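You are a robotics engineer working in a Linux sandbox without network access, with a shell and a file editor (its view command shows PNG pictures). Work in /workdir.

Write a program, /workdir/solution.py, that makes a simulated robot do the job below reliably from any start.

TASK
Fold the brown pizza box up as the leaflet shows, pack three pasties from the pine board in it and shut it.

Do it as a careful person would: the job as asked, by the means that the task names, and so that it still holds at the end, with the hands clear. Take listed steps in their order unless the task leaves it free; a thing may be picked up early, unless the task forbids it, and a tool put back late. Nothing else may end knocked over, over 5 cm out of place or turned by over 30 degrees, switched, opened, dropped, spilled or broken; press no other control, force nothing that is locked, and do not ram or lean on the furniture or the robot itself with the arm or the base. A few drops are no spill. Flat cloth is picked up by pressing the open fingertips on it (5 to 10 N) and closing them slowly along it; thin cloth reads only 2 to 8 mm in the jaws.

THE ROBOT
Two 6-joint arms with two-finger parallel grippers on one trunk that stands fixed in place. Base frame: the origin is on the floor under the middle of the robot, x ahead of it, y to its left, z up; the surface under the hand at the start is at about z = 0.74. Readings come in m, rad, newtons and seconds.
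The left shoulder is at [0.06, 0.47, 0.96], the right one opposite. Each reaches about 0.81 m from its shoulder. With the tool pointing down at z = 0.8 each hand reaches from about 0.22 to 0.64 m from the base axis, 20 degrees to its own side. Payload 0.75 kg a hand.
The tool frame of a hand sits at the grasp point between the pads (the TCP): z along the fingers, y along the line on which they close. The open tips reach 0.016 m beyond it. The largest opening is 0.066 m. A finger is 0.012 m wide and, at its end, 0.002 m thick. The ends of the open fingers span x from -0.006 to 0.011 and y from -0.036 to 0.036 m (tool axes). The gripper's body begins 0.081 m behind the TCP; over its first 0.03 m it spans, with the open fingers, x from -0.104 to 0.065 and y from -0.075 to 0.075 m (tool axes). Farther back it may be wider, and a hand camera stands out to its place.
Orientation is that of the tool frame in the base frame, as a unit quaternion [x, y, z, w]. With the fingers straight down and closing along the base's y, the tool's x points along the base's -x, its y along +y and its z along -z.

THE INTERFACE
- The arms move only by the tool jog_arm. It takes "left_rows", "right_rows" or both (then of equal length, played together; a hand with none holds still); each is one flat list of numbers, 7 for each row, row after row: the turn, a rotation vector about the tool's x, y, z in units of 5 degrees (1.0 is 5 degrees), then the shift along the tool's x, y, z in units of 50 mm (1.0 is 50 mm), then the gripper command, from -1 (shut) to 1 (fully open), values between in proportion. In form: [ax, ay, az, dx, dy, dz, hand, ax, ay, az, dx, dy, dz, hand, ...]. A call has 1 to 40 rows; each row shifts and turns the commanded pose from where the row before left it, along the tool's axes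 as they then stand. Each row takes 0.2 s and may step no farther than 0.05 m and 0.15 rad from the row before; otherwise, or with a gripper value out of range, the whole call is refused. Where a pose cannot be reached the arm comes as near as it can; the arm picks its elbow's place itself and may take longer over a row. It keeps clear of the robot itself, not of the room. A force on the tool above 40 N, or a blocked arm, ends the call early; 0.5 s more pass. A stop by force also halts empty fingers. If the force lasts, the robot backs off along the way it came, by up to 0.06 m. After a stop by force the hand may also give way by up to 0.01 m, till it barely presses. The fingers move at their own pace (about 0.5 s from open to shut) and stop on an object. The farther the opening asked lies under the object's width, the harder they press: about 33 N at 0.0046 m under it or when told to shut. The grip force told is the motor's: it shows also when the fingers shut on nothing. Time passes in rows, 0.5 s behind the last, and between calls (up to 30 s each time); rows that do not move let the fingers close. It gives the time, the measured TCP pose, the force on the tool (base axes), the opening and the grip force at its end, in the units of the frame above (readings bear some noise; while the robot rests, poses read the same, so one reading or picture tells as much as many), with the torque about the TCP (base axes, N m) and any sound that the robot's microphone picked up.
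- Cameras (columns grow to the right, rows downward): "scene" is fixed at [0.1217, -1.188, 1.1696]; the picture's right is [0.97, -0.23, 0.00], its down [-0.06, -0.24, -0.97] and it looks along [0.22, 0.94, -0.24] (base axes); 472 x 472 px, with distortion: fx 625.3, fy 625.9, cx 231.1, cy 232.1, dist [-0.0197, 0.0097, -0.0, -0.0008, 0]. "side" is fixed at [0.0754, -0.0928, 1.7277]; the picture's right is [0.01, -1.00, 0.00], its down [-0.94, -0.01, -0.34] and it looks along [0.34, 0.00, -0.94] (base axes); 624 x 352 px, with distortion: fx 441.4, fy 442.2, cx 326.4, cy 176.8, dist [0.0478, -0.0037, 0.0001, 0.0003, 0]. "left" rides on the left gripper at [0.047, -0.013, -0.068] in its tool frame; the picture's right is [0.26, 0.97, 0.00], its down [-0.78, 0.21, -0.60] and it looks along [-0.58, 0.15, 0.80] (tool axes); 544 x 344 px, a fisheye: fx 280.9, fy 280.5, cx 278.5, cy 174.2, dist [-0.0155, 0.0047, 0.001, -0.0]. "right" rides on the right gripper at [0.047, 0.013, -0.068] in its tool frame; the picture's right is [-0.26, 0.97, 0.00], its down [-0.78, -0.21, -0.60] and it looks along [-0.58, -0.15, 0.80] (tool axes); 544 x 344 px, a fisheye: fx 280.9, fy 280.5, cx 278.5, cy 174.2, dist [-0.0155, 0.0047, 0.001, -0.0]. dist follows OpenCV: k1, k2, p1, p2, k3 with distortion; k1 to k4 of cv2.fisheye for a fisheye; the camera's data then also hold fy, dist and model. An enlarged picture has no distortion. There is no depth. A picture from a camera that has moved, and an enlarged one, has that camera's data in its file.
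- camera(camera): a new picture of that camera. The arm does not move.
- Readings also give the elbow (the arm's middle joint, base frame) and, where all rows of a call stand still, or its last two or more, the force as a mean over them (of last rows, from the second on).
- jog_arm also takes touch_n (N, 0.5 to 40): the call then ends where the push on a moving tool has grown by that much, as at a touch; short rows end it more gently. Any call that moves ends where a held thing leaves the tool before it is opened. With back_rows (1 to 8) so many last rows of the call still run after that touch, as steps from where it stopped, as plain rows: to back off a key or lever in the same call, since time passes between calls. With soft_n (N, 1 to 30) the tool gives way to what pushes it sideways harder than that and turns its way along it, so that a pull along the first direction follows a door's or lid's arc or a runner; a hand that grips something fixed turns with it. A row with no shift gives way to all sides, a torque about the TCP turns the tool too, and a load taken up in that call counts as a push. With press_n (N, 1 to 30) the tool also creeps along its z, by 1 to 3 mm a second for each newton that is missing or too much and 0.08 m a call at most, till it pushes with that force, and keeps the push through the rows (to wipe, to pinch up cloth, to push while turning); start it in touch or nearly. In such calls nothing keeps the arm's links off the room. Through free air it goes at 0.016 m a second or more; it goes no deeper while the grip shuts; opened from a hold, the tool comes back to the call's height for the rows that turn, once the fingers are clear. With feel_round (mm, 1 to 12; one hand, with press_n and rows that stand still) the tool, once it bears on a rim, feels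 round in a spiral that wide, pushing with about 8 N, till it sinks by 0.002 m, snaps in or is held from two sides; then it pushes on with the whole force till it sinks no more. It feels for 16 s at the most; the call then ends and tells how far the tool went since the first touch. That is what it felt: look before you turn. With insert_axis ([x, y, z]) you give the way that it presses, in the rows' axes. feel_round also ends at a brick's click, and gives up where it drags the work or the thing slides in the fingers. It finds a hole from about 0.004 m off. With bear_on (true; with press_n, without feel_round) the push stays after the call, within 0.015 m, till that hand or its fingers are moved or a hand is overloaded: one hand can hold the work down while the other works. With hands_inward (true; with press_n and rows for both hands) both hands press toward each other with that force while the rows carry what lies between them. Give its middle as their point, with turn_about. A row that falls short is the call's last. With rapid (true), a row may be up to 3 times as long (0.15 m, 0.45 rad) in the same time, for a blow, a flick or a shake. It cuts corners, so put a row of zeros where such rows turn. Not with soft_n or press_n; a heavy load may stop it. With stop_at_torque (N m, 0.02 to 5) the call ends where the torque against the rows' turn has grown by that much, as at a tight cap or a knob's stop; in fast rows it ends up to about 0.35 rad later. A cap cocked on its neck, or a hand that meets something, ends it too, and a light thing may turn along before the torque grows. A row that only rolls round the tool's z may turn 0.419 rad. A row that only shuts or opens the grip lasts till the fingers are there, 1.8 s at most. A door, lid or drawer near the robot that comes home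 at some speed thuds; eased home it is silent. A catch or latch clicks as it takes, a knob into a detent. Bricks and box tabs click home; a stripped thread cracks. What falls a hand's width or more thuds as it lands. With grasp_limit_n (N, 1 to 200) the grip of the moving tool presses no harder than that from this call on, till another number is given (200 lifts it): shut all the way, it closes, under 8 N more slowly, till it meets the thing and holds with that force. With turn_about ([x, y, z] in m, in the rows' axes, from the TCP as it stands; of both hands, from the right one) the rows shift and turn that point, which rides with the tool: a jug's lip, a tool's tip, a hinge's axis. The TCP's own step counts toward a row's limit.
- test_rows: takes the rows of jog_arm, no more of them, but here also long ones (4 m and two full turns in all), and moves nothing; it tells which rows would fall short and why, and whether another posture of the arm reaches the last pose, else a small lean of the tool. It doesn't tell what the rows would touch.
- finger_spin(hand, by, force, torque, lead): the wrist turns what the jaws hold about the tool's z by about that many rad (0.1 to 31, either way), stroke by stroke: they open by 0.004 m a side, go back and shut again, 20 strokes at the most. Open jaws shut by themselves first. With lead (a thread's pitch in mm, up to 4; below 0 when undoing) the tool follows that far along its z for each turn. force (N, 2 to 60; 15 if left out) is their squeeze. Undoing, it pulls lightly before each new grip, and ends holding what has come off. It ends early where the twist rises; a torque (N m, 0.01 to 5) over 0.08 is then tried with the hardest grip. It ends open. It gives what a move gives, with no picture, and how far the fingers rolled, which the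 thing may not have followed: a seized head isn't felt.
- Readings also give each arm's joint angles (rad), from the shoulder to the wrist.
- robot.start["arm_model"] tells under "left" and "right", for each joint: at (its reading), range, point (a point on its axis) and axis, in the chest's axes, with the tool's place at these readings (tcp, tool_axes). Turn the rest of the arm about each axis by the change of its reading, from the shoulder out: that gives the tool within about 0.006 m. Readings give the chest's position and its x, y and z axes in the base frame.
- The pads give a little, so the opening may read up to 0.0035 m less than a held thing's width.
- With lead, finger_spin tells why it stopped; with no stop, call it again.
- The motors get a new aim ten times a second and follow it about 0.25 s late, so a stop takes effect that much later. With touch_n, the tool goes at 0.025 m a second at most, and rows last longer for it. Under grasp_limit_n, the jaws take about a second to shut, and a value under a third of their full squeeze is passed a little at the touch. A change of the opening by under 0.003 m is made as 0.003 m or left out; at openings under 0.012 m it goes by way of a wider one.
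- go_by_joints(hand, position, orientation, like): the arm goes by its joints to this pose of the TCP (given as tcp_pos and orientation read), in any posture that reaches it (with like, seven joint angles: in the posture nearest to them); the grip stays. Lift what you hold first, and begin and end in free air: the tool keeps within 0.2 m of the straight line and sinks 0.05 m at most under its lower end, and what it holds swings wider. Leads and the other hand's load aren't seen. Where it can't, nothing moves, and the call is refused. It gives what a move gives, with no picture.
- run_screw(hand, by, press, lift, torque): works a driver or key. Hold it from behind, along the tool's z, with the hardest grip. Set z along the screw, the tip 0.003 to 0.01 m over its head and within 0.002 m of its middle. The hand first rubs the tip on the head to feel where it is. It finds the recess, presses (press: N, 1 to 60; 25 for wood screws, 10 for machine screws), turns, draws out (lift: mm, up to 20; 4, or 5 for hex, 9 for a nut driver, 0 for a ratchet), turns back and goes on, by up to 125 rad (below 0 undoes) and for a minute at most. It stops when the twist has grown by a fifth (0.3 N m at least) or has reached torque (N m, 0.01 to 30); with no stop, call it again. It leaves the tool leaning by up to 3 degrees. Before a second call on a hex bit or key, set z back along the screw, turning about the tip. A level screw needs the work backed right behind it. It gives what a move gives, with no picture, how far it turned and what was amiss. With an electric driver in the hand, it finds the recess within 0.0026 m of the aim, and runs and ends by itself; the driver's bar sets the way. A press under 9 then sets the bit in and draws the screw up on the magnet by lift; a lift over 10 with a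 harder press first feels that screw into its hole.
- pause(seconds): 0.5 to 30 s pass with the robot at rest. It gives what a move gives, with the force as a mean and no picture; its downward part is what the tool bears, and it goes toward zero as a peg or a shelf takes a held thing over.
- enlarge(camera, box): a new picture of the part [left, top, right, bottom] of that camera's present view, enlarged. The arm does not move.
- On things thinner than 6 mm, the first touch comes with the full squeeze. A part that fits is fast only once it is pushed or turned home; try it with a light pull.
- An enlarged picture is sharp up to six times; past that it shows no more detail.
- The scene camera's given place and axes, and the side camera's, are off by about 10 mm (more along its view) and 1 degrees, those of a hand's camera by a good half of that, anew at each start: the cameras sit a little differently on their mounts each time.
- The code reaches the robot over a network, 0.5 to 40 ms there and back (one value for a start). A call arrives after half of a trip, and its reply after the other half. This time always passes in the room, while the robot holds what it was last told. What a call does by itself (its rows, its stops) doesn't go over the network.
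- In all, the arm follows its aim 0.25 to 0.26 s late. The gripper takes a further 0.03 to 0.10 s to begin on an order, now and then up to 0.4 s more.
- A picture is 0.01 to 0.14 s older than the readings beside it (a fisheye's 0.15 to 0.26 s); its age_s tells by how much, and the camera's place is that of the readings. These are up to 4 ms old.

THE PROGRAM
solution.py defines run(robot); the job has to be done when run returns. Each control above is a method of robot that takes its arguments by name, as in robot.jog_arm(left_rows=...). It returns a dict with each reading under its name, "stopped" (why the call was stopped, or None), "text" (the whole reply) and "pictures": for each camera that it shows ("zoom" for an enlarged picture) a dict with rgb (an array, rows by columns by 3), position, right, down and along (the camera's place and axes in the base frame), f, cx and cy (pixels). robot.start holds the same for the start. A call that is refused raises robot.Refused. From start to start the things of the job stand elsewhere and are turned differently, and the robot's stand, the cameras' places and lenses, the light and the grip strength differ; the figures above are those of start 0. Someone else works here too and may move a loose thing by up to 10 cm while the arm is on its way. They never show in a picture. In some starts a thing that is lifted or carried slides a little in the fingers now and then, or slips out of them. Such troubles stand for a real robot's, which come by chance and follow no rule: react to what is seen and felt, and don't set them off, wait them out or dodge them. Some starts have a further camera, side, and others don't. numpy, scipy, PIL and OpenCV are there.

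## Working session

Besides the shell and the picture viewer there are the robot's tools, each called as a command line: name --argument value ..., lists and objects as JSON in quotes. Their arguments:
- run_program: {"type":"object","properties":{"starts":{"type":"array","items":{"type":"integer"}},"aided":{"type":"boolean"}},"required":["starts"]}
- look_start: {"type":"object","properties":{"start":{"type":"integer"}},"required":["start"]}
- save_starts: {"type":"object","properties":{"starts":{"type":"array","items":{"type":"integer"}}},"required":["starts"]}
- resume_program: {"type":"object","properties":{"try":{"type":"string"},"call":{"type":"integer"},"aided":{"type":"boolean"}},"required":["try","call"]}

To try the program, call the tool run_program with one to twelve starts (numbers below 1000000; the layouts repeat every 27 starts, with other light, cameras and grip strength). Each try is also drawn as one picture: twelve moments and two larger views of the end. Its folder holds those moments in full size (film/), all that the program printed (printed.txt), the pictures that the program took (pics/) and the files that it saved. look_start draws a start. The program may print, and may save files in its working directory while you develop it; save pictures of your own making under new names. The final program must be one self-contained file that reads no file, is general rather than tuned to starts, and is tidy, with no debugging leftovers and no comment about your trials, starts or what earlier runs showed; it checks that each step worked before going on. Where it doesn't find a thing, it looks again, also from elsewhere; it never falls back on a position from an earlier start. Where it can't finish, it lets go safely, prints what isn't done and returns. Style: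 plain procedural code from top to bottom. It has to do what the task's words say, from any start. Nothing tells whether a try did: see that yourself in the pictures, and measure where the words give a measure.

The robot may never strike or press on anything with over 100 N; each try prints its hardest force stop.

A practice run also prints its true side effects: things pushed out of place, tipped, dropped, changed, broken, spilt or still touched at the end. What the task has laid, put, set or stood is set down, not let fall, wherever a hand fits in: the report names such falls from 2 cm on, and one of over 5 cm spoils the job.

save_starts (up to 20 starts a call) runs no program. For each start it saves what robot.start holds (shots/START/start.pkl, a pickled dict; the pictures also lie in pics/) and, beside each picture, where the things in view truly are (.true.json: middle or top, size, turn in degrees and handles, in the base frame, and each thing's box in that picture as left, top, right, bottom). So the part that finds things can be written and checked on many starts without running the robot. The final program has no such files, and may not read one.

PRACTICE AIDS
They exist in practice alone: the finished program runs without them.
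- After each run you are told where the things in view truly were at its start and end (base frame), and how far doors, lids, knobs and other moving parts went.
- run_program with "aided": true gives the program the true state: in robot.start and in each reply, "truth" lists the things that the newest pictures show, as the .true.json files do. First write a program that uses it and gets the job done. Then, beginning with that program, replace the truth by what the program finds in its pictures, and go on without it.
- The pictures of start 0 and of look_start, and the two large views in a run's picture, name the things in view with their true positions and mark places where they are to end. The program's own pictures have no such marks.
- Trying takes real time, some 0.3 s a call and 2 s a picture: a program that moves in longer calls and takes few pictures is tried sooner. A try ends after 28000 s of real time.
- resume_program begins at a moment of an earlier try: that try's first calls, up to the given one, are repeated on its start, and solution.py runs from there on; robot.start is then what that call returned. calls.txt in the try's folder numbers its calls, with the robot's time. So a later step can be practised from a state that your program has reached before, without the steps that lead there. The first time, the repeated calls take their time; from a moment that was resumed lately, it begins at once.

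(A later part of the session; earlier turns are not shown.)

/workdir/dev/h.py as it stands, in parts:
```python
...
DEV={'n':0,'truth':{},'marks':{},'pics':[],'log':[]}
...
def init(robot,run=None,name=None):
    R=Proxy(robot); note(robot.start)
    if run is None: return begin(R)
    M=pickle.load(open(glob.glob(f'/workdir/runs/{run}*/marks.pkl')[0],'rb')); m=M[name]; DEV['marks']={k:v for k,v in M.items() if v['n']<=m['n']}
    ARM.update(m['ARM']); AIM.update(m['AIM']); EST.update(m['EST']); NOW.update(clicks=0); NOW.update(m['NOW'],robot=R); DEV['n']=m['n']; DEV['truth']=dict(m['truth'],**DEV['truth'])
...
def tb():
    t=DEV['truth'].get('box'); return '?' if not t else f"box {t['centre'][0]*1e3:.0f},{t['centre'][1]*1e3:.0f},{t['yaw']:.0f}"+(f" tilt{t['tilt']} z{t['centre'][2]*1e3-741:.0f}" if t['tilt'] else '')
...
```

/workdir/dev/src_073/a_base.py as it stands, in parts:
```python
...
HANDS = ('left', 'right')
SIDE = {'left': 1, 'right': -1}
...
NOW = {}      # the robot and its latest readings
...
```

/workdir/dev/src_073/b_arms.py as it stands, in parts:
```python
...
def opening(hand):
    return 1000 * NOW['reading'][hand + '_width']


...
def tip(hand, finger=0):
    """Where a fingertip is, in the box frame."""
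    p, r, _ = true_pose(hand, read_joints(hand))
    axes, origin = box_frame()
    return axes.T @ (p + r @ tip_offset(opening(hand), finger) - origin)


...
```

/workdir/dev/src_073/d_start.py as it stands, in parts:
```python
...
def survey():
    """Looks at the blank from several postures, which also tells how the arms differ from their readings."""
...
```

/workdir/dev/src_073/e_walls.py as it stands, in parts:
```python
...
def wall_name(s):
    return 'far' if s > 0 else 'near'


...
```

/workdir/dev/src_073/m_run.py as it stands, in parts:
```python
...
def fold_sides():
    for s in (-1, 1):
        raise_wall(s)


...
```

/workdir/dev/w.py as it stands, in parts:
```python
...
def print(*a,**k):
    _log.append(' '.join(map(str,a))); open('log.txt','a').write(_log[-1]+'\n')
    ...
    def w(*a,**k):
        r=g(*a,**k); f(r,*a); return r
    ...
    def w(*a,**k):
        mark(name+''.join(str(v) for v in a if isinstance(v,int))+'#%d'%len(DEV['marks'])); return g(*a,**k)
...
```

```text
truly, at the end (base frame, m): brown pizza box middle [0.377, -0.052, 0.741], turned -1.0 degrees; pasty middle [0.376, 0.005, 0.755], turned 177.0 degrees; brown pizza box inside top [0.377, -0.051, 0.743], turned -1.0 degrees; pasty middle [0.342, -0.076, 0.755], turned -91.0 degrees; pasty middle [0.408, -0.079, 0.755], turned -91.0 degrees; brown pizza box wall top middle [0.376, -0.146, 0.79], turned to 87.6 degrees (shut 90.0, open 0.0); brown pizza box lid flap middle [0.376, -0.138, 0.771], turned to 87.2 degrees (shut 90.0, open 0.0); brown pizza box front wall middle [0.376, -0.149, 0.766], turned to 89.4 degrees (shut 90.0, open 0.0); brown pizza box inner wall middle [0.376, -0.142, 0.766], turned to 91.5 degrees (shut 90.0, open 0.0); brown pizza box left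 front ear middle [0.314, -0.145, 0.766], turned to 89.6 degrees (shut 90.0, open 0.0); brown pizza box right front ear middle [0.439, -0.146, 0.766], turned to 89.6 degrees (shut 90.0, open 0.0); brown pizza box lid middle [0.377, -0.045, 0.79], turned to 92.4 degrees (shut 90.0, open 0.0); brown pizza box left lid wing middle [0.292, -0.048, 0.771], turned to 94.9 degrees (shut 90.0, open 0.0); brown pizza box left side middle [0.285, -0.052, 0.766], turned to 89.2 degrees (shut 90.0, open 0.0); brown pizza box right lid wing middle [0.462, -0.049, 0.771], turned to 95.6 degrees (shut 90.0, open 0.0); brown pizza box right side middle [0.469, -0.053, 0.766], turned to 89.2 degrees (shut 90.0, open 0.0)
truly, parts that move: brown pizza box left side turns from 90 (shut) to 0 (open) degrees: 0 at the start, 0 to 146.7 on the way, 89.2 at the end; brown pizza box left front ear turns from 90 (shut) to 0 (open) degrees: -0 at the start, -27.9 to 156.3 on the way, 89.6 at the end; brown pizza box front wall turns from 90 (shut) to 0 (open) degrees: -0 at the start, -0 to 90.5 on the way, 89.4 at the end; brown pizza box left back ear turns from 90 (shut) to 0 (open) degrees: 0 at the start, -27.9 to 164.9 on the way, 89.4 at the end; brown pizza box wall top turns from 90 (shut) to 0 (open) degrees: -0 at the start, -0.3 to 92.6 on the way, 87.6 at the end; brown pizza box inner wall turns from 90 (shut) to 0 (open) degrees: 0 at the start, -0.2 to 113.5 on the way, 91.5 at the end; brown pizza box back wall turns from 90 (shut) to 0 (open) degrees: -0 at the start, -0.5 to 90.5 on the way, 87.4 at the end; brown pizza box right side turns from 90 (shut) to 0 (open) degrees: 0 at the start, 0 to 140 on the way, 89.2 at the end
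The box is folded, packed and shut.

start 228: the program ran to its end; ended at 842 s after 457 calls; force stops 0; side effects: none; picture: runs/078_start228/film.png
truly, at the start (base frame, m): brown pizza box middle [0.407, 0.0, 0.741], turned 10.0 degrees; pasty middle [0.424, -0.296, 0.764], turned -95.0 degrees; brown pizza box inside top [0.407, 0.002, 0.743], turned 10.0 degrees; pasty middle [0.344, -0.297, 0.764], turned -84.0 degrees; pasty middle [0.504, -0.296, 0.764], turned -87.0 degrees; brown pizza box left side middle [0.293, -0.019, 0.741], turned to 0.0 degrees (shut 90.0, open 0.0); brown pizza box left back ear middle [0.273, 0.099, 0.741], turned to 0.0 degrees (shut 90.0, open 0.0); pine board middle [0.424, -0.296, 0.746], turned -90.0 degrees; brown pizza box left front ear middle [0.314, -0.14, 0.741], turned to -0.0 degrees (shut 90.0, open 0.0); brown pizza box back wall middle [0.387, 0.119, 0.741], turned to -0.0 degrees (shut 90.0, open 0.0); brown pizza box front wall middle [0.428, -0.119, 0.741], turned to -0.0 degrees (shut 90.0, open 0.0); brown pizza box wall top middle [0.432, -0.146, 0.741], turned to -0.0 degrees (shut 90.0, open 0.0); brown pizza box inner wall middle [0.437, -0.172, 0.741], turned to 0.0 degrees (shut 90.0, open 0.0); brown pizza box left lid wing middle [0.262, 0.218, 0.741], turned to 0.0 degrees (shut 90.0, open 0.0); brown pizza box right side middle [0.521, 0.02, 0.741], turned to 0.0 degrees (shut 90.0, open 0.0); brown pizza box lid middle [0.367, 0.233, 0.741], turned to 0.0 degrees (shut 90.0, open 0.0)
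truly, at the end (base frame, m): brown pizza box middle [0.368, -0.051, 0.741], turned -2.0 degrees; pasty middle [0.363, 0.006, 0.755], turned 178.0 degrees; brown pizza box inside top [0.368, -0.049, 0.743], turned -2.0 degrees; pasty middle [0.332, -0.072, 0.755], turned -92.0 degrees; pasty middle [0.398, -0.078, 0.755], turned -92.0 degrees; brown pizza box wall top middle [0.365, -0.145, 0.79], turned to 89.2 degrees (shut 90.0, open 0.0); brown pizza box lid flap middle [0.365, -0.136, 0.77], turned to 87.1 degrees (shut 90.0, open 0.0); brown pizza box front wall middle [0.365, -0.148, 0.766], turned to 89.4 degrees (shut 90.0, open 0.0); brown pizza box inner wall middle [0.365, -0.141, 0.766], turned to 89.9 degrees (shut 90.0, open 0.0); brown pizza box left front ear middle [0.302, -0.143, 0.766], turned to 89.6 degrees (shut 90.0, open 0.0); brown pizza box right front ear middle [0.427, -0.146, 0.766], turned to 89.6 degrees (shut 90.0, open 0.0); brown pizza box lid middle [0.368, -0.044, 0.79], turned to 92.4 degrees (shut 90.0, open 0.0); brown pizza box left lid wing middle [0.283, -0.045, 0.771], turned to 95.6 degrees (shut 90.0, open 0.0); brown pizza box left side middle [0.276, -0.048, 0.766], turned to 89.2 degrees (shut 90.0, open 0.0); pine board middle [0.424, -0.296, 0.746], turned -90.0 degrees; brown pizza box right lid wing middle [0.453, -0.05, 0.771], turned to 95.2 degrees (shut 90.0, open 0.0)
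truly, parts that move: brown pizza box left side turns from 90 (shut) to 0 (open) degrees: 0 at the start, 0 to 146.6 on the way, 89.2 at the end; brown pizza box left back ear turns from 90 (shut) to 0 (open) degrees: 0 at the start, -27.9 to 165.1 on the way, 89.4 at the end; brown pizza box left front ear turns from 90 (shut) to 0 (open) degrees: -0 at the start, -27.9 to 158.1 on the way, 89.6 at the end; brown pizza box back wall turns from 90 (shut) to 0 (open) degrees: -0 at the start, -0.4 to 90.5 on the way, 87.4 at the end; brown pizza box front wall turns from 90 (shut) to 0 (open) degrees: -0 at the start, -0 to 90.6 on the way, 89.4 at the end; brown pizza box wall top turns from 90 (shut) to 0 (open) degrees: -0 at the start, -0.2 to 96.2 on the way, 89.2 at the end; brown pizza box inner wall turns from 90 (shut) to 0 (open) degrees: 0 at the start, -0.1 to 111.2 on the way, 89.9 at the end; brown pizza box left lid wing turns from 90 (shut) to 0 (open) degrees: 0 at the start, 0 to 172 on the way, 95.6 at the end
The box is folded, packed and shut.

start 230: the program ran to its end; ended at 787 s after 443 calls; force stops 0; side effects: none; picture: runs/078_start230/film.png
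truly, at the start (base frame, m): brown pizza box middle [0.333, -0.034, 0.741], turned 9.0 degrees; pasty middle [0.434, -0.317, 0.764], turned -95.0 degrees; brown pizza box inside top [0.333, -0.032, 0.743], turned 9.0 degrees; pasty middle [0.514, -0.316, 0.764], turned -87.0 degrees; pasty middle [0.354, -0.317, 0.764], turned -84.0 degrees; brown pizza box left side middle [0.219, -0.052, 0.741], turned to 0.0 degrees (shut 90.0, open 0.0); brown pizza box back wall middle [0.315, 0.085, 0.741], turned to -0.0 degrees (shut 90.0, open 0.0); brown pizza box left back ear middle [0.201, 0.067, 0.741], turned to 0.0 degrees (shut 90.0, open 0.0); brown pizza box front wall middle [0.352, -0.153, 0.741], turned to -0.0 degrees (shut 90.0, open 0.0); brown pizza box right side middle [0.448, -0.016, 0.741], turned to 0.0 degrees (shut 90.0, open 0.0); brown pizza box left front ear middle [0.238, -0.173, 0.741], turned to -0.0 degrees (shut 90.0, open 0.0); brown pizza box wall top middle [0.356, -0.18, 0.741], turned to -0.0 degrees (shut 90.0, open 0.0); brown pizza box right back ear middle [0.429, 0.103, 0.741], turned to 0.0 degrees (shut 90.0, open 0.0); brown pizza box inner wall middle [0.36, -0.207, 0.741], turned to 0.0 degrees (shut 90.0, open 0.0); pine board middle [0.434, -0.317, 0.746], turned -90.0 degrees; brown pizza box lid middle [0.297, 0.2, 0.741], turned to 0.0 degrees (shut 90.0, open 0.0)
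truly, at the end (base frame, m): brown pizza box middle [0.379, -0.053, 0.741], turned -2.0 degrees; pasty middle [0.381, 0.001, 0.755], turned 178.0 degrees; brown pizza box inside top [0.379, -0.051, 0.743], turned -2.0 degrees; pasty middle [0.345, -0.078, 0.755], turned -92.0 degrees; pasty middle [0.412, -0.081, 0.755], turned -91.0 degrees; brown pizza box wall top middle [0.375, -0.146, 0.79], turned to 90.1 degrees (shut 90.0, open 0.0); brown pizza box lid flap middle [0.376, -0.138, 0.771], turned to 87.2 degrees (shut 90.0, open 0.0); brown pizza box front wall middle [0.375, -0.15, 0.766], turned to 89.4 degrees (shut 90.0, open 0.0); brown pizza box inner wall middle [0.375, -0.143, 0.766], turned to 89.0 degrees (shut 90.0, open 0.0); brown pizza box left front ear middle [0.313, -0.144, 0.766], turned to 89.6 degrees (shut 90.0, open 0.0); brown pizza box right front ear middle [0.438, -0.149, 0.766], turned to 89.6 degrees (shut 90.0, open 0.0); brown pizza box lid middle [0.379, -0.046, 0.79], turned to 92.4 degrees (shut 90.0, open 0.0); brown pizza box left lid wing middle [0.294, -0.046, 0.771], turned to 95.5 degrees (shut 90.0, open 0.0); brown pizza box left side middle [0.287, -0.049, 0.766], turned to 89.3 degrees (shut 90.0, open 0.0); brown pizza box right lid wing middle [0.464, -0.053, 0.771], turned to 95.5 degrees (shut 90.0, open 0.0); brown pizza box right side middle [0.471, -0.057, 0.766], turned to 89.2 degrees (shut 90.0, open 0.0)
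truly, parts that move: brown pizza box left side turns from 90 (shut) to 0 (open) degrees: 0 at the start, 0 to 147.4 on the way, 89.3 at the end; brown pizza box back wall turns from 90 (shut) to 0 (open) degrees: -0 at the start, -0.4 to 90.5 on the way, 87.4 at the end; brown pizza box left back ear turns from 90 (shut) to 0 (open) degrees: 0 at the start, -31 to 168.3 on the way, 89.4 at the end; brown pizza box front wall turns from 90 (shut) to 0 (open) degrees: -0 at the start, -0 to 90.5 on the way, 89.4 at the end; brown pizza box right side turns from 90 (shut) to 0 (open) degrees: 0 at the start, 0 to 140.2 on the way, 89.2 at the end; brown pizza box left front ear turns from 90 (shut) to 0 (open) degrees: -0 at the start, -30.5 to 151.1 on the way, 89.6 at the end; brown pizza box wall top turns from 90 (shut) to 0 (open) degrees: -0 at the start, -0 to 98 on the way, 90.1 at the end; brown pizza box right back ear turns from 90 (shut) to 0 (open) degrees: 0 at the start, -11.8 to 170.9 on the way, 89.4 at the end
carry_pasty: stopped in row 5 (right hand): the held thing left the tool; the commanded pose is now the measured one
carry_pasty: the pasty is not between the fingers
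The box is folded, packed and shut.

start 232: the program ran to its end; ended at 309 s after 197 calls; force stops 0; side effects: none; picture: runs/078_start232/film.png
truly, at the start (base frame, m): brown pizza box middle [0.376, 0.008, 0.741], turned -22.0 degrees; pasty middle [0.373, -0.308, 0.764], turned -85.0 degrees; brown pizza box inside top [0.377, 0.01, 0.743], turned -22.0 degrees; pasty middle [0.533, -0.311, 0.764], turned -88.0 degrees; pasty middle [0.453, -0.31, 0.764], turned -96.0 degrees; brown pizza box left side middle [0.269, 0.052, 0.741], turned to 0.0 degrees (shut 90.0, open 0.0); brown pizza box left front ear middle [0.223, -0.062, 0.741], turned to -0.0 degrees (shut 90.0, open 0.0); brown pizza box front wall middle [0.331, -0.104, 0.741], turned to -0.0 degrees (shut 90.0, open 0.0); brown pizza box wall top middle [0.32, -0.129, 0.741], turned to -0.0 degrees (shut 90.0, open 0.0); brown pizza box inner wall middle [0.31, -0.154, 0.741], turned to 0.0 degrees (shut 90.0, open 0.0); brown pizza box left back ear middle [0.314, 0.163, 0.741], turned to 0.0 degrees (shut 90.0, open 0.0); brown pizza box back wall middle [0.421, 0.12, 0.741], turned to -0.0 degrees (shut 90.0, open 0.0); brown pizza box right side middle [0.483, -0.035, 0.741], turned to 0.0 degrees (shut 90.0, open 0.0); brown pizza box right front ear middle [0.437, -0.149, 0.741], turned to -0.0 degrees (shut 90.0, open 0.0); pine board middle [0.453, -0.31, 0.746], turned -91.0 degrees; brown pizza box right back ear middle [0.528, 0.076, 0.741], turned to 0.0 degrees (shut 90.0, open 0.0)
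truly, at the end (base frame, m): brown pizza box middle [0.384, 0.018, 0.741], turned -1.0 degrees; pasty middle [0.373, -0.308, 0.764], turned -85.0 degrees; brown pizza box inside top [0.384, 0.019, 0.743], turned -1.0 degrees; pasty middle [0.533, -0.311, 0.764], turned -88.0 degrees; pasty middle [0.453, -0.31, 0.764], turned -96.0 degrees; brown pizza box left back ear middle [0.289, 0.14, 0.765], turned to -8.8 degrees (shut 90.0, open 0.0); brown pizza box left front ear middle [0.283, -0.102, 0.765], turned to -7.9 degrees (shut 90.0, open 0.0); brown pizza box inner wall middle [0.379, -0.157, 0.742], turned to 0.0 degrees (shut 90.0, open 0.0); brown pizza box wall top middle [0.38, -0.13, 0.742], turned to 0.0 degrees (shut 90.0, open 0.0); brown pizza box front wall middle [0.381, -0.103, 0.742], turned to 0.1 degrees (shut 90.0, open 0.0); brown pizza box back wall middle [0.387, 0.138, 0.741], turned to 0.0 degrees (shut 90.0, open 0.0); brown pizza box lid middle [0.39, 0.254, 0.741], turned to -0.0 degrees (shut 90.0, open 0.0); brown pizza box left lid wing middle [0.285, 0.26, 0.742], turned to 0.3 degrees (shut 90.0, open 0.0); brown pizza box left side middle [0.29, 0.02, 0.766], turned to 84.9 degrees (shut 90.0, open 0.0); brown pizza box right front ear middle [0.496, -0.108, 0.742], turned to 0.1 degrees (shut 90.0, open 0.0); brown pizza box right lid wing middle [0.496, 0.254, 0.742], turned to 0.3 degrees (shut 90.0, open 0.0)
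truly, parts that move: brown pizza box left side turns from 90 (shut) to 0 (open) degrees: 0 at the start, 0 to 144.1 on the way, 84.9 at the end; brown pizza box left front ear turns from 90 (shut) to 0 (open) degrees: -0 at the start, -22 to 0.1 on the way, -7.9 at the end; brown pizza box front wall turns from 90 (shut) to 0 (open) degrees: -0 at the start, -0 to 0.4 on the way, 0.1 at the end; brown pizza box wall top turns from 90 (shut) to 0 (open) degrees: -0 at the start, -0 to -0 on the way, 0 at the end; brown pizza box inner wall turns from 90 (shut) to 0 (open) degrees: 0 at the start, 0 to 0.1 on the way, 0 at the end; brown pizza box left back ear turns from 90 (shut) to 0 (open) degrees: 0 at the start, -22.2 to 0.8 on the way, -8.8 at the end; brown pizza box back wall turns from 90 (shut) to 0 (open) degrees: -0 at the start, -0 to 0.3 on the way, 0 at the end; brown pizza box right side turns from 90 (shut) to 0 (open) degrees: 0 at the start, 0 to 1.6 on the way, 0.1 at the end
Stopped, because the far side wall does not stay up. Not done: fold the side walls; fold the ears; fold and lock the front wall; raise the back wall and the lid; fold the wings and the flap; pack the pasties; shut the box

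start 234: the program ran to its end; ended at 706 s after 382 calls; force stops 0; side effects: none; picture: runs/078_start234/film.png
truly, at the start (base frame, m): brown pizza box middle [0.384, -0.023, 0.741], turned -29.0 degrees; pasty middle [0.395, -0.308, 0.764], turned -79.0 degrees; brown pizza box inside top [0.384, -0.022, 0.743], turned -29.0 degrees; pasty middle [0.475, -0.301, 0.764], turned -90.0 degrees; pasty middle [0.554, -0.295, 0.764], turned -82.0 degrees; brown pizza box left side middle [0.283, 0.033, 0.741], turned to 0.0 degrees (shut 90.0, open 0.0); brown pizza box left front ear middle [0.223, -0.073, 0.741], turned to -0.0 degrees (shut 90.0, open 0.0); brown pizza box front wall middle [0.324, -0.129, 0.741], turned to -0.0 degrees (shut 90.0, open 0.0); brown pizza box wall top middle [0.311, -0.152, 0.741], turned to -0.0 degrees (shut 90.0, open 0.0); brown pizza box inner wall middle [0.298, -0.176, 0.741], turned to 0.0 degrees (shut 90.0, open 0.0); brown pizza box left back ear middle [0.342, 0.138, 0.741], turned to 0.0 degrees (shut 90.0, open 0.0); brown pizza box back wall middle [0.443, 0.082, 0.741], turned to -0.0 degrees (shut 90.0, open 0.0); pine board middle [0.475, -0.301, 0.746], turned -85.0 degrees; brown pizza box right side middle [0.484, -0.08, 0.741], turned to 0.0 degrees (shut 90.0, open 0.0); brown pizza box right front ear middle [0.424, -0.186, 0.741], turned to -0.0 degrees (shut 90.0, open 0.0); brown pizza box right back ear middle [0.543, 0.025, 0.741], turned to 0.0 degrees (shut 90.0, open 0.0)
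truly, at the end (base frame, m): brown pizza box middle [0.379, -0.049, 0.741], turned 0.0 degrees; pasty middle [0.379, 0.006, 0.755], turned -179.0 degrees; brown pizza box inside top [0.379, -0.047, 0.743], turned 0.0 degrees; pasty middle [0.347, -0.072, 0.755], turned -90.0 degrees; pasty middle [0.413, -0.074, 0.755], turned -91.0 degrees; brown pizza box wall top middle [0.379, -0.142, 0.79], turned to 89.3 degrees (shut 90.0, open 0.0); brown pizza box lid flap middle [0.379, -0.134, 0.776], turned to 88.4 degrees (shut 90.0, open 0.0); brown pizza box front wall middle [0.379, -0.146, 0.766], turned to 89.4 degrees (shut 90.0, open 0.0); brown pizza box inner wall middle [0.379, -0.138, 0.766], turned to 89.8 degrees (shut 90.0, open 0.0); brown pizza box left front ear middle [0.316, -0.142, 0.766], turned to 89.6 degrees (shut 90.0, open 0.0); brown pizza box right front ear middle [0.442, -0.142, 0.766], turned to 89.6 degrees (shut 90.0, open 0.0); brown pizza box lid middle [0.379, -0.041, 0.793], turned to 90.7 degrees (shut 90.0, open 0.0); brown pizza box left lid wing middle [0.294, -0.045, 0.774], turned to 95.1 degrees (shut 90.0, open 0.0); brown pizza box left side middle [0.287, -0.048, 0.766], turned to 89.2 degrees (shut 90.0, open 0.0); brown pizza box right lid wing middle [0.464, -0.046, 0.774], turned to 95.9 degrees (shut 90.0, open 0.0); brown pizza box right side middle [0.471, -0.049, 0.766], turned to 89.2 degrees (shut 90.0, open 0.0)
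truly, parts that move: brown pizza box left side turns from 90 (shut) to 0 (open) degrees: 0 at the start, 0 to 147.2 on the way, 89.2 at the end; brown pizza box left front ear turns from 90 (shut) to 0 (open) degrees: -0 at the start, -28.3 to 151 on the way, 89.6 at the end; brown pizza box front wall turns from 90 (shut) to 0 (open) degrees: -0 at the start, -0 to 90.5 on the way, 89.4 at the end; brown pizza box wall top turns from 90 (shut) to 0 (open) degrees: -0 at the start, -0 to 96.6 on the way, 89.3 at the end; brown pizza box inner wall turns from 90 (shut) to 0 (open) degrees: 0 at the start, 0 to 110.9 on the way, 89.8 at the end; brown pizza box left back ear turns from 90 (shut) to 0 (open) degrees: 0 at the start, -29.8 to 165.4 on the way, 89.4 at the end; brown pizza box back wall turns from 90 (shut) to 0 (open) degrees: -0 at the start, -0.5 to 90.5 on the way, 87.2 at the end; brown pizza box right side turns from 90 (shut) to 0 (open) degrees: 0 at the start, 0 to 141 on the way, 89.2 at the end
The box is folded, packed and shut.

start 236: the program ran to its end; ended at 729 s after 396 calls; force stops 0; side effects: none; picture: runs/078_start236/film.png
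truly, at the start (base frame, m): brown pizza box middle [0.4, 0.013, 0.741], turned -13.0 degrees; pasty middle [0.313, -0.337, 0.764], turned -82.0 degrees; brown pizza box inside top [0.4, 0.015, 0.743], turned -13.0 degrees; pasty middle [0.393, -0.335, 0.764], turned -93.0 degrees; pasty middle [0.473, -0.333, 0.764], turned -85.0 degrees; brown pizza box left side middle [0.287, 0.039, 0.741], turned to 0.0 degrees (shut 90.0, open 0.0); brown pizza box left front ear middle [0.26, -0.081, 0.741], turned to -0.0 degrees (shut 90.0, open 0.0); brown pizza box front wall middle [0.373, -0.105, 0.741], turned to -0.0 degrees (shut 90.0, open 0.0); brown pizza box wall top middle [0.367, -0.131, 0.741], turned to -0.0 degrees (shut 90.0, open 0.0); brown pizza box inner wall middle [0.361, -0.158, 0.741], turned to 0.0 degrees (shut 90.0, open 0.0); brown pizza box left back ear middle [0.314, 0.156, 0.741], turned to 0.0 degrees (shut 90.0, open 0.0); pine board middle [0.393, -0.335, 0.746], turned -88.0 degrees; brown pizza box back wall middle [0.426, 0.131, 0.741], turned to -0.0 degrees (shut 90.0, open 0.0); brown pizza box right side middle [0.513, -0.012, 0.741], turned to 0.0 degrees (shut 90.0, open 0.0); brown pizza box right front ear middle [0.485, -0.132, 0.741], turned to -0.0 degrees (shut 90.0, open 0.0); brown pizza box right back ear middle [0.539, 0.105, 0.741], turned to 0.0 degrees (shut 90.0, open 0.0)
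truly, at the end (base frame, m): brown pizza box middle [0.379, -0.059, 0.741], turned -2.0 degrees; pasty middle [0.378, -0.002, 0.755], turned 179.0 degrees; brown pizza box inside top [0.379, -0.057, 0.743], turned -2.0 degrees; pasty middle [0.344, -0.086, 0.755], turned -93.0 degrees; pasty middle [0.41, -0.087, 0.755], turned -92.0 degrees; brown pizza box wall top middle [0.376, -0.153, 0.79], turned to 89.4 degrees (shut 90.0, open 0.0); brown pizza box front wall middle [0.376, -0.156, 0.766], turned to 89.4 degrees (shut 90.0, open 0.0); brown pizza box inner wall middle [0.377, -0.149, 0.766], turned to 89.8 degrees (shut 90.0, open 0.0); brown pizza box lid flap middle [0.377, -0.144, 0.764], turned to 85.5 degrees (shut 90.0, open 0.0); brown pizza box left front ear middle [0.314, -0.151, 0.766], turned to 89.6 degrees (shut 90.0, open 0.0); brown pizza box right front ear middle [0.439, -0.154, 0.766], turned to 89.6 degrees (shut 90.0, open 0.0); brown pizza box lid middle [0.379, -0.052, 0.787], turned to 94.2 degrees (shut 90.0, open 0.0); brown pizza box left lid wing middle [0.294, -0.052, 0.768], turned to 95.3 degrees (shut 90.0, open 0.0); brown pizza box left side middle [0.287, -0.057, 0.766], turned to 89.5 degrees (shut 90.0, open 0.0); brown pizza box right lid wing middle [0.464, -0.057, 0.768], turned to 94.9 degrees (shut 90.0, open 0.0); brown pizza box right side middle [0.471, -0.062, 0.766], turned to 89.5 degrees (shut 90.0, open 0.0)
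truly, parts that move: brown pizza box left side turns from 90 (shut) to 0 (open) degrees: 0 at the start, 0 to 149 on the way, 89.5 at the end; brown pizza box left front ear turns from 90 (shut) to 0 (open) degrees: -0 at the start, -37.1 to 153 on the way, 89.6 at the end; brown pizza box front wall turns from 90 (shut) to 0 (open) degrees: -0 at the start, -0 to 90.6 on the way, 89.4 at the end; brown pizza box wall top turns from 90 (shut) to 0 (open) degrees: -0 at the start, -0.2 to 97.5 on the way, 89.4 at the end; brown pizza box inner wall turns from 90 (shut) to 0 (open) degrees: 0 at the start, 0 to 112.3 on the way, 89.8 at the end; brown pizza box left back ear turns from 90 (shut) to 0 (open) degrees: 0 at the start, -37.4 to 164.8 on the way, 89.5 at the end; brown pizza box back wall turns from 90 (shut) to 0 (open) degrees: -0 at the start, -0.5 to 90.5 on the way, 87.5 at the end; brown pizza box right side turns from 90 (shut) to 0 (open) degrees: 0 at the start, 0 to 142.8 on the way, 89.5 at the end
squeeze_wing: the near wing is not in the jaws
The box is folded, packed and shut.

start 239: the program ran to its end; ended at 696 s after 376 calls; force stops 0; side effects: none; picture: runs/078_start239/film.png
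truly, at the start (base frame, m): brown pizza box middle [0.338, -0.041, 0.741], turned 13.0 degrees; pasty middle [0.398, -0.307, 0.764], turned -90.0 degrees; brown pizza box inside top [0.337, -0.039, 0.743], turned 13.0 degrees; pasty middle [0.477, -0.3, 0.764], turned -82.0 degrees; pasty middle [0.318, -0.314, 0.764], turned -79.0 degrees; brown pizza box left side middle [0.225, -0.067, 0.741], turned to 0.0 degrees (shut 90.0, open 0.0); brown pizza box back wall middle [0.31, 0.077, 0.741], turned to -0.0 degrees (shut 90.0, open 0.0); brown pizza box left back ear middle [0.198, 0.05, 0.741], turned to 0.0 degrees (shut 90.0, open 0.0); brown pizza box front wall middle [0.365, -0.159, 0.741], turned to -0.0 degrees (shut 90.0, open 0.0); brown pizza box left front ear middle [0.253, -0.187, 0.741], turned to -0.0 degrees (shut 90.0, open 0.0); brown pizza box right side middle [0.45, -0.015, 0.741], turned to 0.0 degrees (shut 90.0, open 0.0); brown pizza box wall top middle [0.371, -0.185, 0.741], turned to -0.0 degrees (shut 90.0, open 0.0); brown pizza box right back ear middle [0.423, 0.102, 0.741], turned to 0.0 degrees (shut 90.0, open 0.0); brown pizza box inner wall middle [0.377, -0.212, 0.741], turned to 0.0 degrees (shut 90.0, open 0.0); brown pizza box right front ear middle [0.478, -0.134, 0.741], turned to -0.0 degrees (shut 90.0, open 0.0); brown pizza box lid middle [0.284, 0.189, 0.741], turned to 0.0 degrees (shut 90.0, open 0.0)
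truly, at the end (base frame, m): brown pizza box middle [0.38, -0.05, 0.741], turned 0.0 degrees; pasty middle [0.377, 0.008, 0.755], turned -180.0 degrees; brown pizza box inside top [0.38, -0.049, 0.743], turned 0.0 degrees; pasty middle [0.347, -0.075, 0.755], turned -90.0 degrees; pasty middle [0.413, -0.075, 0.755], turned -90.0 degrees; brown pizza box wall top middle [0.38, -0.144, 0.79], turned to 89.9 degrees (shut 90.0, open 0.0); brown pizza box front wall middle [0.38, -0.147, 0.766], turned to 89.4 degrees (shut 90.0, open 0.0); brown pizza box lid flap middle [0.38, -0.136, 0.769], turned to 86.8 degrees (shut 90.0, open 0.0); brown pizza box inner wall middle [0.38, -0.14, 0.766], turned to 89.3 degrees (shut 90.0, open 0.0); brown pizza box left front ear middle [0.318, -0.144, 0.766], turned to 89.6 degrees (shut 90.0, open 0.0); brown pizza box right front ear middle [0.443, -0.144, 0.766], turned to 89.6 degrees (shut 90.0, open 0.0); brown pizza box lid middle [0.38, -0.043, 0.789], turned to 92.9 degrees (shut 90.0, open 0.0); brown pizza box left lid wing middle [0.295, -0.046, 0.77], turned to 95.8 degrees (shut 90.0, open 0.0); brown pizza box left side middle [0.288, -0.05, 0.766], turned to 89.3 degrees (shut 90.0, open 0.0); pine board middle [0.396, -0.308, 0.746], turned -85.0 degrees; brown pizza box right lid wing middle [0.465, -0.047, 0.77], turned to 95.9 degrees (shut 90.0, open 0.0)
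truly, parts that move: brown pizza box left side turns from 90 (shut) to 0 (open) degrees: 0 at the start, 0 to 145.7 on the way, 89.3 at the end; brown pizza box back wall turns from 90 (shut) to 0 (open) degrees: -0 at the start, -0.3 to 90.5 on the way, 87.5 at the end; brown pizza box left back ear turns from 90 (shut) to 0 (open) degrees: 0 at the start, -26.6 to 168.2 on the way, 89.4 at the end; brown pizza box front wall turns from 90 (shut) to 0 (open) degrees: -0 at the start, -0 to 90.6 on the way, 89.4 at the end; brown pizza box left front ear turns from 90 (shut) to 0 (open) degrees: -0 at the start, -26.3 to 154.8 on the way, 89.6 at the end; brown pizza box right side turns from 90 (shut) to 0 (open) degrees: 0 at the start, 0 to 140.3 on the way, 89.3 at the end; brown pizza box wall top turns from 90 (shut) to 0 (open) degrees: -0 at the start, -0.1 to 96.3 on the way, 89.9 at the end; brown pizza box right back ear turns from 90 (shut) to 0 (open) degrees: 0 at the start, -11.9 to 169.9 on the way, 89.4 at the end
The box is folded, packed and shut.
```

```bash
cd /workdir && ls runs/078_start232 && cat runs/078_start232/printed.txt | head; sed -n 1,200p runs/078_start232/calls.txt | cut -c1-160 | sed -n 45,125p
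```

```text
calls.txt
film
film.png
pics
printed.txt
solution.py
Stopped, because the far side wall does not stay up. Not done: fold the side walls; fold the ears; fold and lock the front wall; raise the back wall and the lid; fold the wings and the flap; pack the pasties; shut the box
45 63.5 s jog_arm
46 63.5 s camera
47 63.5 s camera
48 66.1 s jog_arm
49 68.6 s jog_arm
50 69.8 s jog_arm
51 71.7 s jog_arm
52 71.7 s camera
53 71.8 s camera
54 74.6 s jog_arm
55 76.0 s jog_arm
56 84.5 s jog_arm
57 89.5 s jog_arm
58 91.8 s jog_arm
59 92.9 s jog_arm
60 94.3 s jog_arm
61 96.4 s jog_arm
62 96.4 s camera
63 96.5 s camera
64 99.4 s jog_arm
65 102.2 s jog_arm
66 103.1 s jog_arm
67 105.3 s jog_arm
68 108.2 s jog_arm
69 110.2 s jog_arm
70 110.2 s camera
71 110.2 s camera
72 113.0 s jog_arm
73 114.3 s jog_arm
74 116.1 s jog_arm
75 117.6 s jog_arm
76 119.2 s jog_arm
77 120.1 s jog_arm
78 121.4 s jog_arm
79 123.0 s jog_arm
80 126.1 s jog_arm
81 128.6 s jog_arm
82 130.0 s jog_arm
83 132.3 s jog_arm
84 132.3 s camera
85 132.4 s camera
86 135.5 s jog_arm
87 136.8 s jog_arm
88 138.5 s jog_arm
89 140.2 s jog_arm
90 141.7 s jog_arm
91 142.6 s jog_arm
92 144.0 s jog_arm
93 145.5 s jog_arm
94 148.6 s jog_arm
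95 151.0 s jog_arm
96 152.3 s jog_arm
97 154.7 s jog_arm
98 154.7 s camera
99 154.8 s camera
100 157.7 s jog_arm
101 159.1 s jog_arm
102 160.8 s jog_arm
103 162.8 s jog_arm
104 164.4 s jog_arm
105 165.4 s jog_arm
106 166.9 s jog_arm
107 168.5 s jog_arm
108 171.6 s jog_arm
109 174.0 s jog_arm
110 175.3 s jog_arm
111 177.7 s jog_arm
112 177.7 s camera
113 177.8 s camera
114 180.8 s jog_arm
115 182.3 s jog_arm
116 183.9 s jog_arm
117 185.7 s jog_arm
118 187.2 s jog_arm
119 188.1 s jog_arm
120 189.5 s jog_arm
121 191.0 s jog_arm
122 194.1 s jog_arm
123 196.5 s jog_arm
124 197.8 s jog_arm
125 200.2 s jog_arm
```

View /workdir/runs/078_start232/film.png

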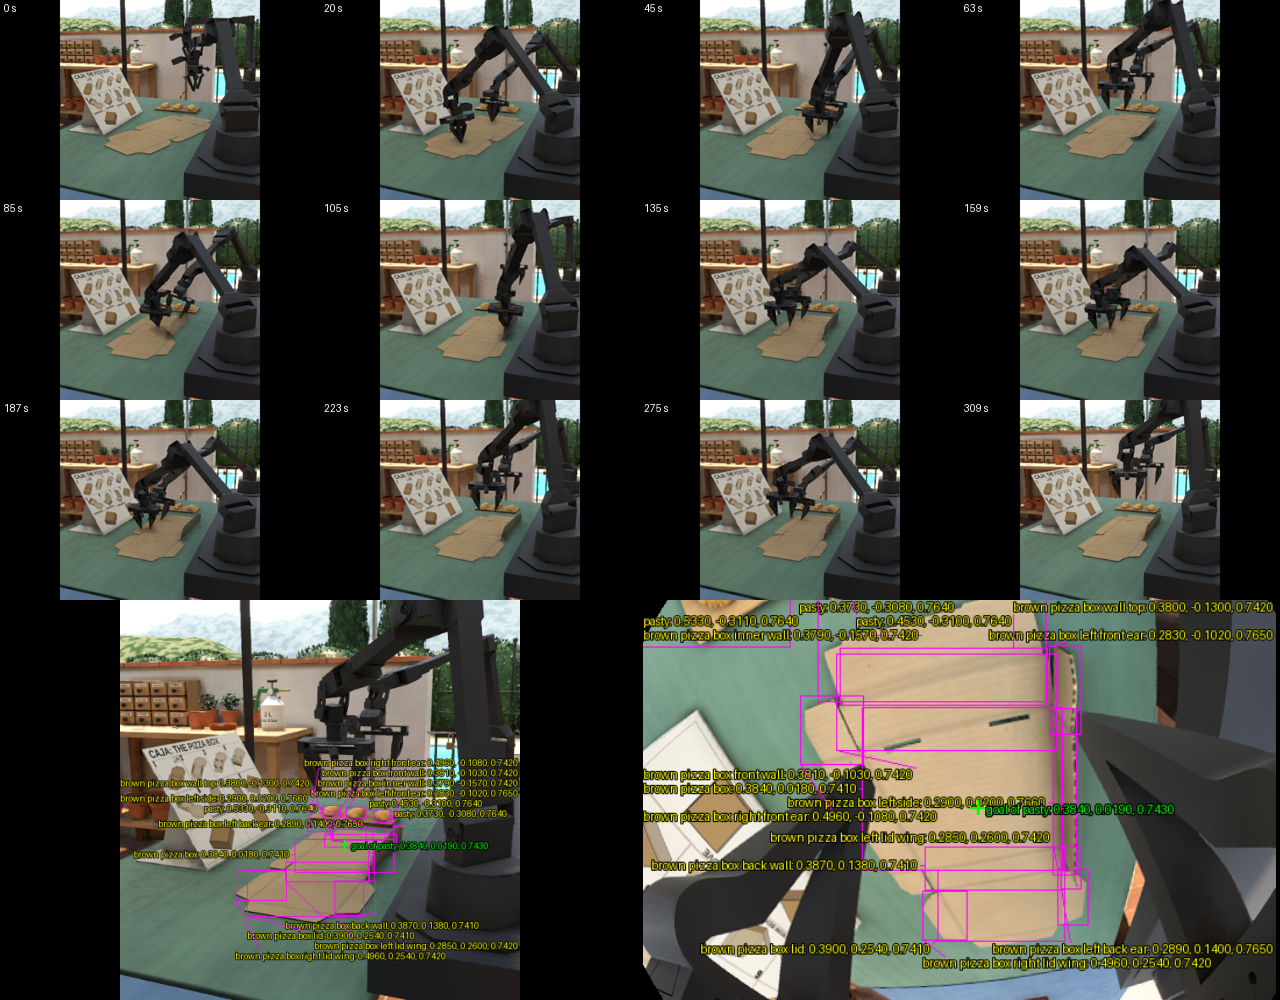

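```bash
cd /workdir && cat dev/h.py && cat dev/w.py && cat dev/dev_solution.py && cat dev/mont.py dev/ed.py
```

```text
# development harness: loads the parts of the program, counts calls, keeps checkpoints and prints the truth
import glob, pickle, copy, os, time, traceback
for _f in sorted(glob.glob('/workdir/src/[a-y]_*.py')): exec(compile(open(_f).read(),_f,'exec'))
np.set_printoptions(linewidth=200,suppress=True,precision=1)
TN={'left side':'near','right side':'far','front wall':'front','wall top':'rim','inner wall':'inner','back wall':'back','lid':'lid','lid flap':'flap',
    'left front ear':'near front ear','right front ear':'far front ear','left back ear':'near back ear','right back ear':'far back ear','left wing':'near wing','right wing':'far wing','left lid wing':'near wing','right lid wing':'far wing'}
DEV={'n':0,'truth':{},'marks':{},'pics':[],'log':[]}
class Proxy:
    def __init__(s,r): s.r=r; s.start=r.start; s.Refused=r.Refused
    def __getattr__(s,k):
        def f(**kw):
            r=getattr(s.r,k)(**kw); DEV['n']+=1; note(r)
            if k=='camera' and kw['camera'] in HANDS: DEV['pics'].append(dict(n=DEV['n'],hand=kw['camera'],pic=r['pictures'][kw['camera']],reading=slim(NOW['reading']),EST=copy.deepcopy(EST),truth=copy.deepcopy(DEV['truth'])))
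            if k=='jog_arm':
                extra=[l for l in r['text'].split('\n') if not l.startswith(('left_','right_','chest','time_s','left joints allow','right joints allow','stops so far'))]
                if extra: print('  !!',DEV['n'],' | '.join(extra)[:200])
                DEV['log'].append(dict(n=DEV['n'],r=slim(r),truth=copy.deepcopy(DEV['truth'])))
            return r
        return f
def slim(r): return {k:v for k,v in r.items() if k not in ('pictures','truth','text')}
def note(r):
    T=DEV['truth']; P=[]
    for t in r.get('truth') or []:
        n=t['name']
        if n=='brown pizza box': T['box']=t
        elif n.startswith('brown pizza box ') and 'now' in t: T[TN.get(n[16:],n[16:])]=t['now']
        elif n=='pasty': P.append(t)
        elif not n.startswith('brown'): T[n]=t
    if P: T['pasties']=P
def mark(name):
    DEV['marks'][name]=copy.deepcopy(dict(n=DEV['n'],ARM=ARM,AIM=AIM,EST=EST,NOW={k:(slim(v) if k=='reading' else v) for k,v in NOW.items() if k not in('robot','seen')},truth=DEV['truth']))
    print(f"[{name}: call {DEV['n']}, {NOW['reading']['time_s']:.0f} s]")
def save():
    pickle.dump(DEV['marks'],open('marks.pkl','wb')); pickle.dump(dict(pics=DEV['pics'],log=DEV['log'],ARM=ARM),open('log.pkl','wb'))
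def init(robot,run=None,name=None):
    R=Proxy(robot); note(robot.start)
    if run is None: return begin(R)
    M=pickle.load(open(glob.glob(f'/workdir/runs/{run}*/marks.pkl')[0],'rb')); m=M[name]; DEV['marks']={k:v for k,v in M.items() if v['n']<=m['n']}
    ARM.update(m['ARM']); AIM.update(m['AIM']); EST.update(m['EST']); NOW.update(clicks=0); NOW.update(m['NOW'],robot=R); DEV['n']=m['n']; DEV['truth']=dict(m['truth'],**DEV['truth'])
def pic(c='side'): return NOW['robot'].camera(camera=c)['pictures'][c]
def tb():
    t=DEV['truth'].get('box'); return '?' if not t else f"box {t['centre'][0]*1e3:.0f},{t['centre'][1]*1e3:.0f},{t['yaw']:.0f}"+(f" tilt{t['tilt']} z{t['centre'][2]*1e3-741:.0f}" if t['tilt'] else '')
def eb(): return f"est {known('x'):.1f},{known('y'):.1f},{known('yaw'):.1f}"
def sh(tag,hand=None,finger=0,*parts):
    o=f"{DEV['n']} {tag}"
    if hand: o+=f" {tip(hand,finger).round(1).tolist()} F{np.array(NOW['reading'][hand+'_force']).round().astype(int).tolist()} w{opening(hand):.0f}"
    print(o,*[f"{DEV['truth'].get(p,'?')}" for p in parts],tb())
def angles(): print("   true"," ".join(f"{short(n)}={DEV['truth'].get(n,0):.0f}" for n in NAMES[1:] if abs(DEV["truth"].get(n,0))>2),tb(),eb())
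def short(n): return "".join(w[0] for w in n.split()) if " " in n else n[:2]
def guarded(f):
    def run(robot):
        try: f(robot)
        except Exception: print(traceback.format_exc()[-700:]); mark('error')
        save()
    return run
# logging wrappers: everything goes to log.txt, the top-level steps leave checkpoints
import builtins
_log=[]
def print(*a,**k):
    _log.append(' '.join(map(str,a))); open('log.txt','a').write(_log[-1]+'\n')
def tp(): return str([(*np.round(np.array(t['centre'])*1e3).astype(int).tolist(),round(t['yaw']),t.get('tilt')) for t in DEV['truth'].get('pasties',[])])
def _after(name,f):
    g=globals()[name]
    def w(*a,**k):
        r=g(*a,**k); f(r,*a); return r
    w.__name__=name; globals()[name]=w
def _before(name):
    g=globals()[name]
    def w(*a,**k):
        mark(name+''.join(str(v) for v in a if isinstance(v,int))+'#%d'%len(DEV['marks'])); return g(*a,**k)
    w.__name__=name; globals()[name]=w
DEV['scores']=[]
def _ins(r,*o):
    angles(); ns=sorted({n for x in o for n in x})
    print('     est',DEV['n'],'' if r or r is None else 'FAILED',*[f'{n}={known(n):.0f}' for n in ns],DEV['scores'][-12:]); DEV['scores']=[]
STEPS=('survey','fold_sides','fold_ears','fold_front','fold_back','fold_wings_and_flap','pack','shut')
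if 'OFFLINE' not in globals():
    _after('fit_box',lambda r,*a:DEV['scores'].append(r[2:])); _after('judge',lambda r,p,o,*a:_ins(r,*o)); _after('survey',_ins)
    _after('slide_blank',lambda r,*a:(print('   slid',DEV['n'],tb(),eb(),DEV['scores']),DEV['scores'].clear()))
    _after('feel_down',lambda r,*a:print('   felt',DEV['n'],r,NOW['reading']['right_force'],tip('right').round(1)))
    _after('view_pasties',lambda r,*a:print('   sees',DEV['n'],[(*p['place'].round().astype(int).tolist(),round(p['yaw']),*p['size'].round().astype(int).tolist(),int(len(p['points'])*2.25)) for p in r],'true',tp()))
    _after('under_fingers',lambda r,*a:a[3]==OPEN and print('   under',r,'aside',(lambda L:(lambda M:[round(float(v)) for v in (*M.min(0),*M.max(0))] if len(M) else '')(L[np.abs(L[:,1])<42]))((a[0]-a[1])@rz(a[2])[:2,:2])))
    _after('check_grip',lambda r,*a:print('   grip',a[1],round(opening(a[0]),1)))
    for _n in STEPS+('prise_wall','sweep_wall','sweep_ear','close_front','lock_front','press_rim','raise_lid','roll_wing','squeeze_wing','bend_flap','carry_pasty','draw_in','lead_lid','tuck_flap','push_back_wall'): _before(_n)
_run=run
def finish():
    mark('end'); angles(); print(tp()); save(); builtins.print(*[l[:200] for l in _log[-4:-1]],sep='\n')
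def guarded(f):
    def run(robot):
        try: f(robot)
        except Exception: print(traceback.format_exc()[-700:])
        finish()
    return run
@guarded
def run(robot):
    note(robot.start); _run(Proxy(robot))
exec(open('/workdir/dev/h.py').read()); exec(open('/workdir/dev/w.py').read())
import sys,glob,cv2,numpy as np
def mont(files,cols,out='t.png',h=None,gain=1.0):
    ims=[cv2.imread(f) for f in files]
    h=h or max(i.shape[0] for i in ims)
    ims=[cv2.resize(i,(int(i.shape[1]*h/i.shape[0]),h),interpolation=cv2.INTER_AREA if i.shape[0]>h else cv2.INTER_CUBIC) for i in ims]
    for i,f in zip(ims,files):
        i[:]=(255*(i/255.)**(1/gain)).astype(np.uint8); cv2.putText(i,f.split('/')[-1][:-4],(4,16),0,0.5,(0,255,255),1)
    rows=[np.hstack(ims[i:i+cols]) for i in range(0,len(ims),cols)]
    W=max(r.shape[1] for r in rows)
    cv2.imwrite(out,np.vstack([np.pad(r,((0,0),(0,W-r.shape[1]),(0,0))) for r in rows]))
if __name__=='__main__':
    run=sorted(glob.glob('runs/%s*'%sys.argv[1]))[-1] if sys.argv[1]!='last' else sorted(glob.glob('runs/*'))[-1]
    fs=[f for f in sorted(glob.glob(run+'/pics/*%s.png'%sys.argv[2])) if '/000_' not in f]
    if len(sys.argv)>6: fs=eval('fs[%s]'%sys.argv[6])
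    mont(fs,int(sys.argv[3]),h=int(sys.argv[4]) if len(sys.argv)>4 else None,gain=float(sys.argv[5]) if len(sys.argv)>5 else 1.3)
def sub(f,a,b,n=1):
    s=open('/workdir/src/'+f).read(); assert s.count(a)==n,(f,a,s.count(a)); open('/workdir/src/'+f,'w').write(s.replace(a,b))
def cut(f,a,b,new):
    s=open('/workdir/src/'+f).read(); i=s.index(a); j=s.index(b,i) if b else len(s); open('/workdir/src/'+f,'w').write(s[:i]+new+s[j:]); return s[i:j]
```

```bash
cd /workdir && cp solution.py dev/solution_078.py && cp -r src dev/src_078 && cat > solution.py <<'E'
exec(open('/workdir/dev/h.py').read()); exec(open('/workdir/dev/w.py').read())
_mv=move
def move(*a,**k):
    try: return _mv(*a,**k)
    finally:
        if DEV.get('verbose'):
            s=DEV['verbose']
            print('   mv',DEV['n'],*[f"{h[0]}: in{tip(h,-s*SIDE[h]).round(1).tolist()} out{tip(h,s*SIDE[h]).round(1).tolist()} w{opening(h):.1f} g{NOW['reading'][h+'_finger_force']:.0f} F{np.array(NOW['reading'][h+'_force']).round().astype(int).tolist()}" for h in HANDS],DEV['truth'].get(wall_name(s)),tb())
_pw=prise_wall
def prise_wall(s,hand):
    DEV['verbose']=s; DEV['np']=DEV.get('np',0)+(s>0)
    if DEV['np']>2: raise SystemError('enough')
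    try: _pw(s,hand)
    finally: DEV['verbose']=0
@guarded
def run(robot):
    init(robot); survey(); fold_sides()
E
cat dev/lg.py dev/an.py | head -60
```

```text
# per-call truth and fingertips: lg.py run first last names...
import sys
exec(open('/workdir/dev/v.py').read())
run,a,b=sys.argv[1],int(sys.argv[2]),int(sys.argv[3]); names=[n.replace('_',' ') for n in sys.argv[4:]]
P=load(run); M=pickle.load(open(sorted(glob.glob(f'/workdir/runs/{run}*/marks.pkl'))[0],'rb'))
E=sorted([(p['n']-1,i,p['EST']) for i,p in enumerate(P)]+[(m['n'],1e6,m['EST']) for m in M.values()],key=lambda e:e[:2])
for e in L['log']:
    if a<=e['n']<=b:
        EST.update(next((x[2] for x in E if x[0]>=e['n']),E[-1][2]) if 0 else [x[2] for x in E if x[0]<e['n']][-1]); NOW['reading']=e['r']; DEV['truth']=e['truth']
        print(e['n'],f"{e['r']['time_s']:.0f}s",*[f"{h[0].upper()}{tip(h).round().astype(int).tolist()} F{np.array(e['r'][h+'_force']).round().astype(int).tolist()} w{opening(h):.0f}" for h in HANDS],'|',*[e['truth'].get(n) for n in names],tb())
# anomalies only: an.py run
import sys,re,glob,collections
for d in sorted(glob.glob(f'/workdir/runs/{sys.argv[1]}*'),key=lambda d:int(d.split('start')[-1])):
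    t=open(d+'/log.txt').read(); marks=re.findall(r'\[(\S+)#\d+: call',t); c=collections.Counter(marks)
    print('==',d.split('/')[-1],'repeats',{k:v for k,v in c.items() if v>(3 if k=='carry_pasty' else 1)})
    cur=''; lows=[]
    for l in t.split('\n'):
        m=re.match(r'\[(\S+): call (\d+)',l)
        if m: cur=m[1]
        elif l.startswith('  !!'):
            if 'click' not in l and not ('left the tool' in l and cur.startswith('close_front')): print('  ',cur,l[4:110])
        elif l.startswith('     est'):
            if 'FAILED' in l: print('  ',cur,l.replace(', ',',')[5:150])
        elif l.startswith('   true'):
            m=re.search(r'box (-?\d+),(-?\d+),(-?\d+).* est (\S+),(\S+),(\S+)',l)
            if m:
                v=list(map(float,m.groups())); lows.append((max(abs(v[0]-v[3]),abs(v[1]-v[4])),cur))
        elif l and not l.startswith(('   felt','   sees','   slid','[(','The box is f')): print('  ',cur,l[:150])
    ears=[m[1] for m in re.finditer(r'sweep_ear.*\n(?:.*\n)*?   true (.*) box',t)][-1:]
    print('   max err %.0f at %s;'%max(lows),ears,[l for l in t.split('\n') if l.startswith('   true')][-1][8:50])
```

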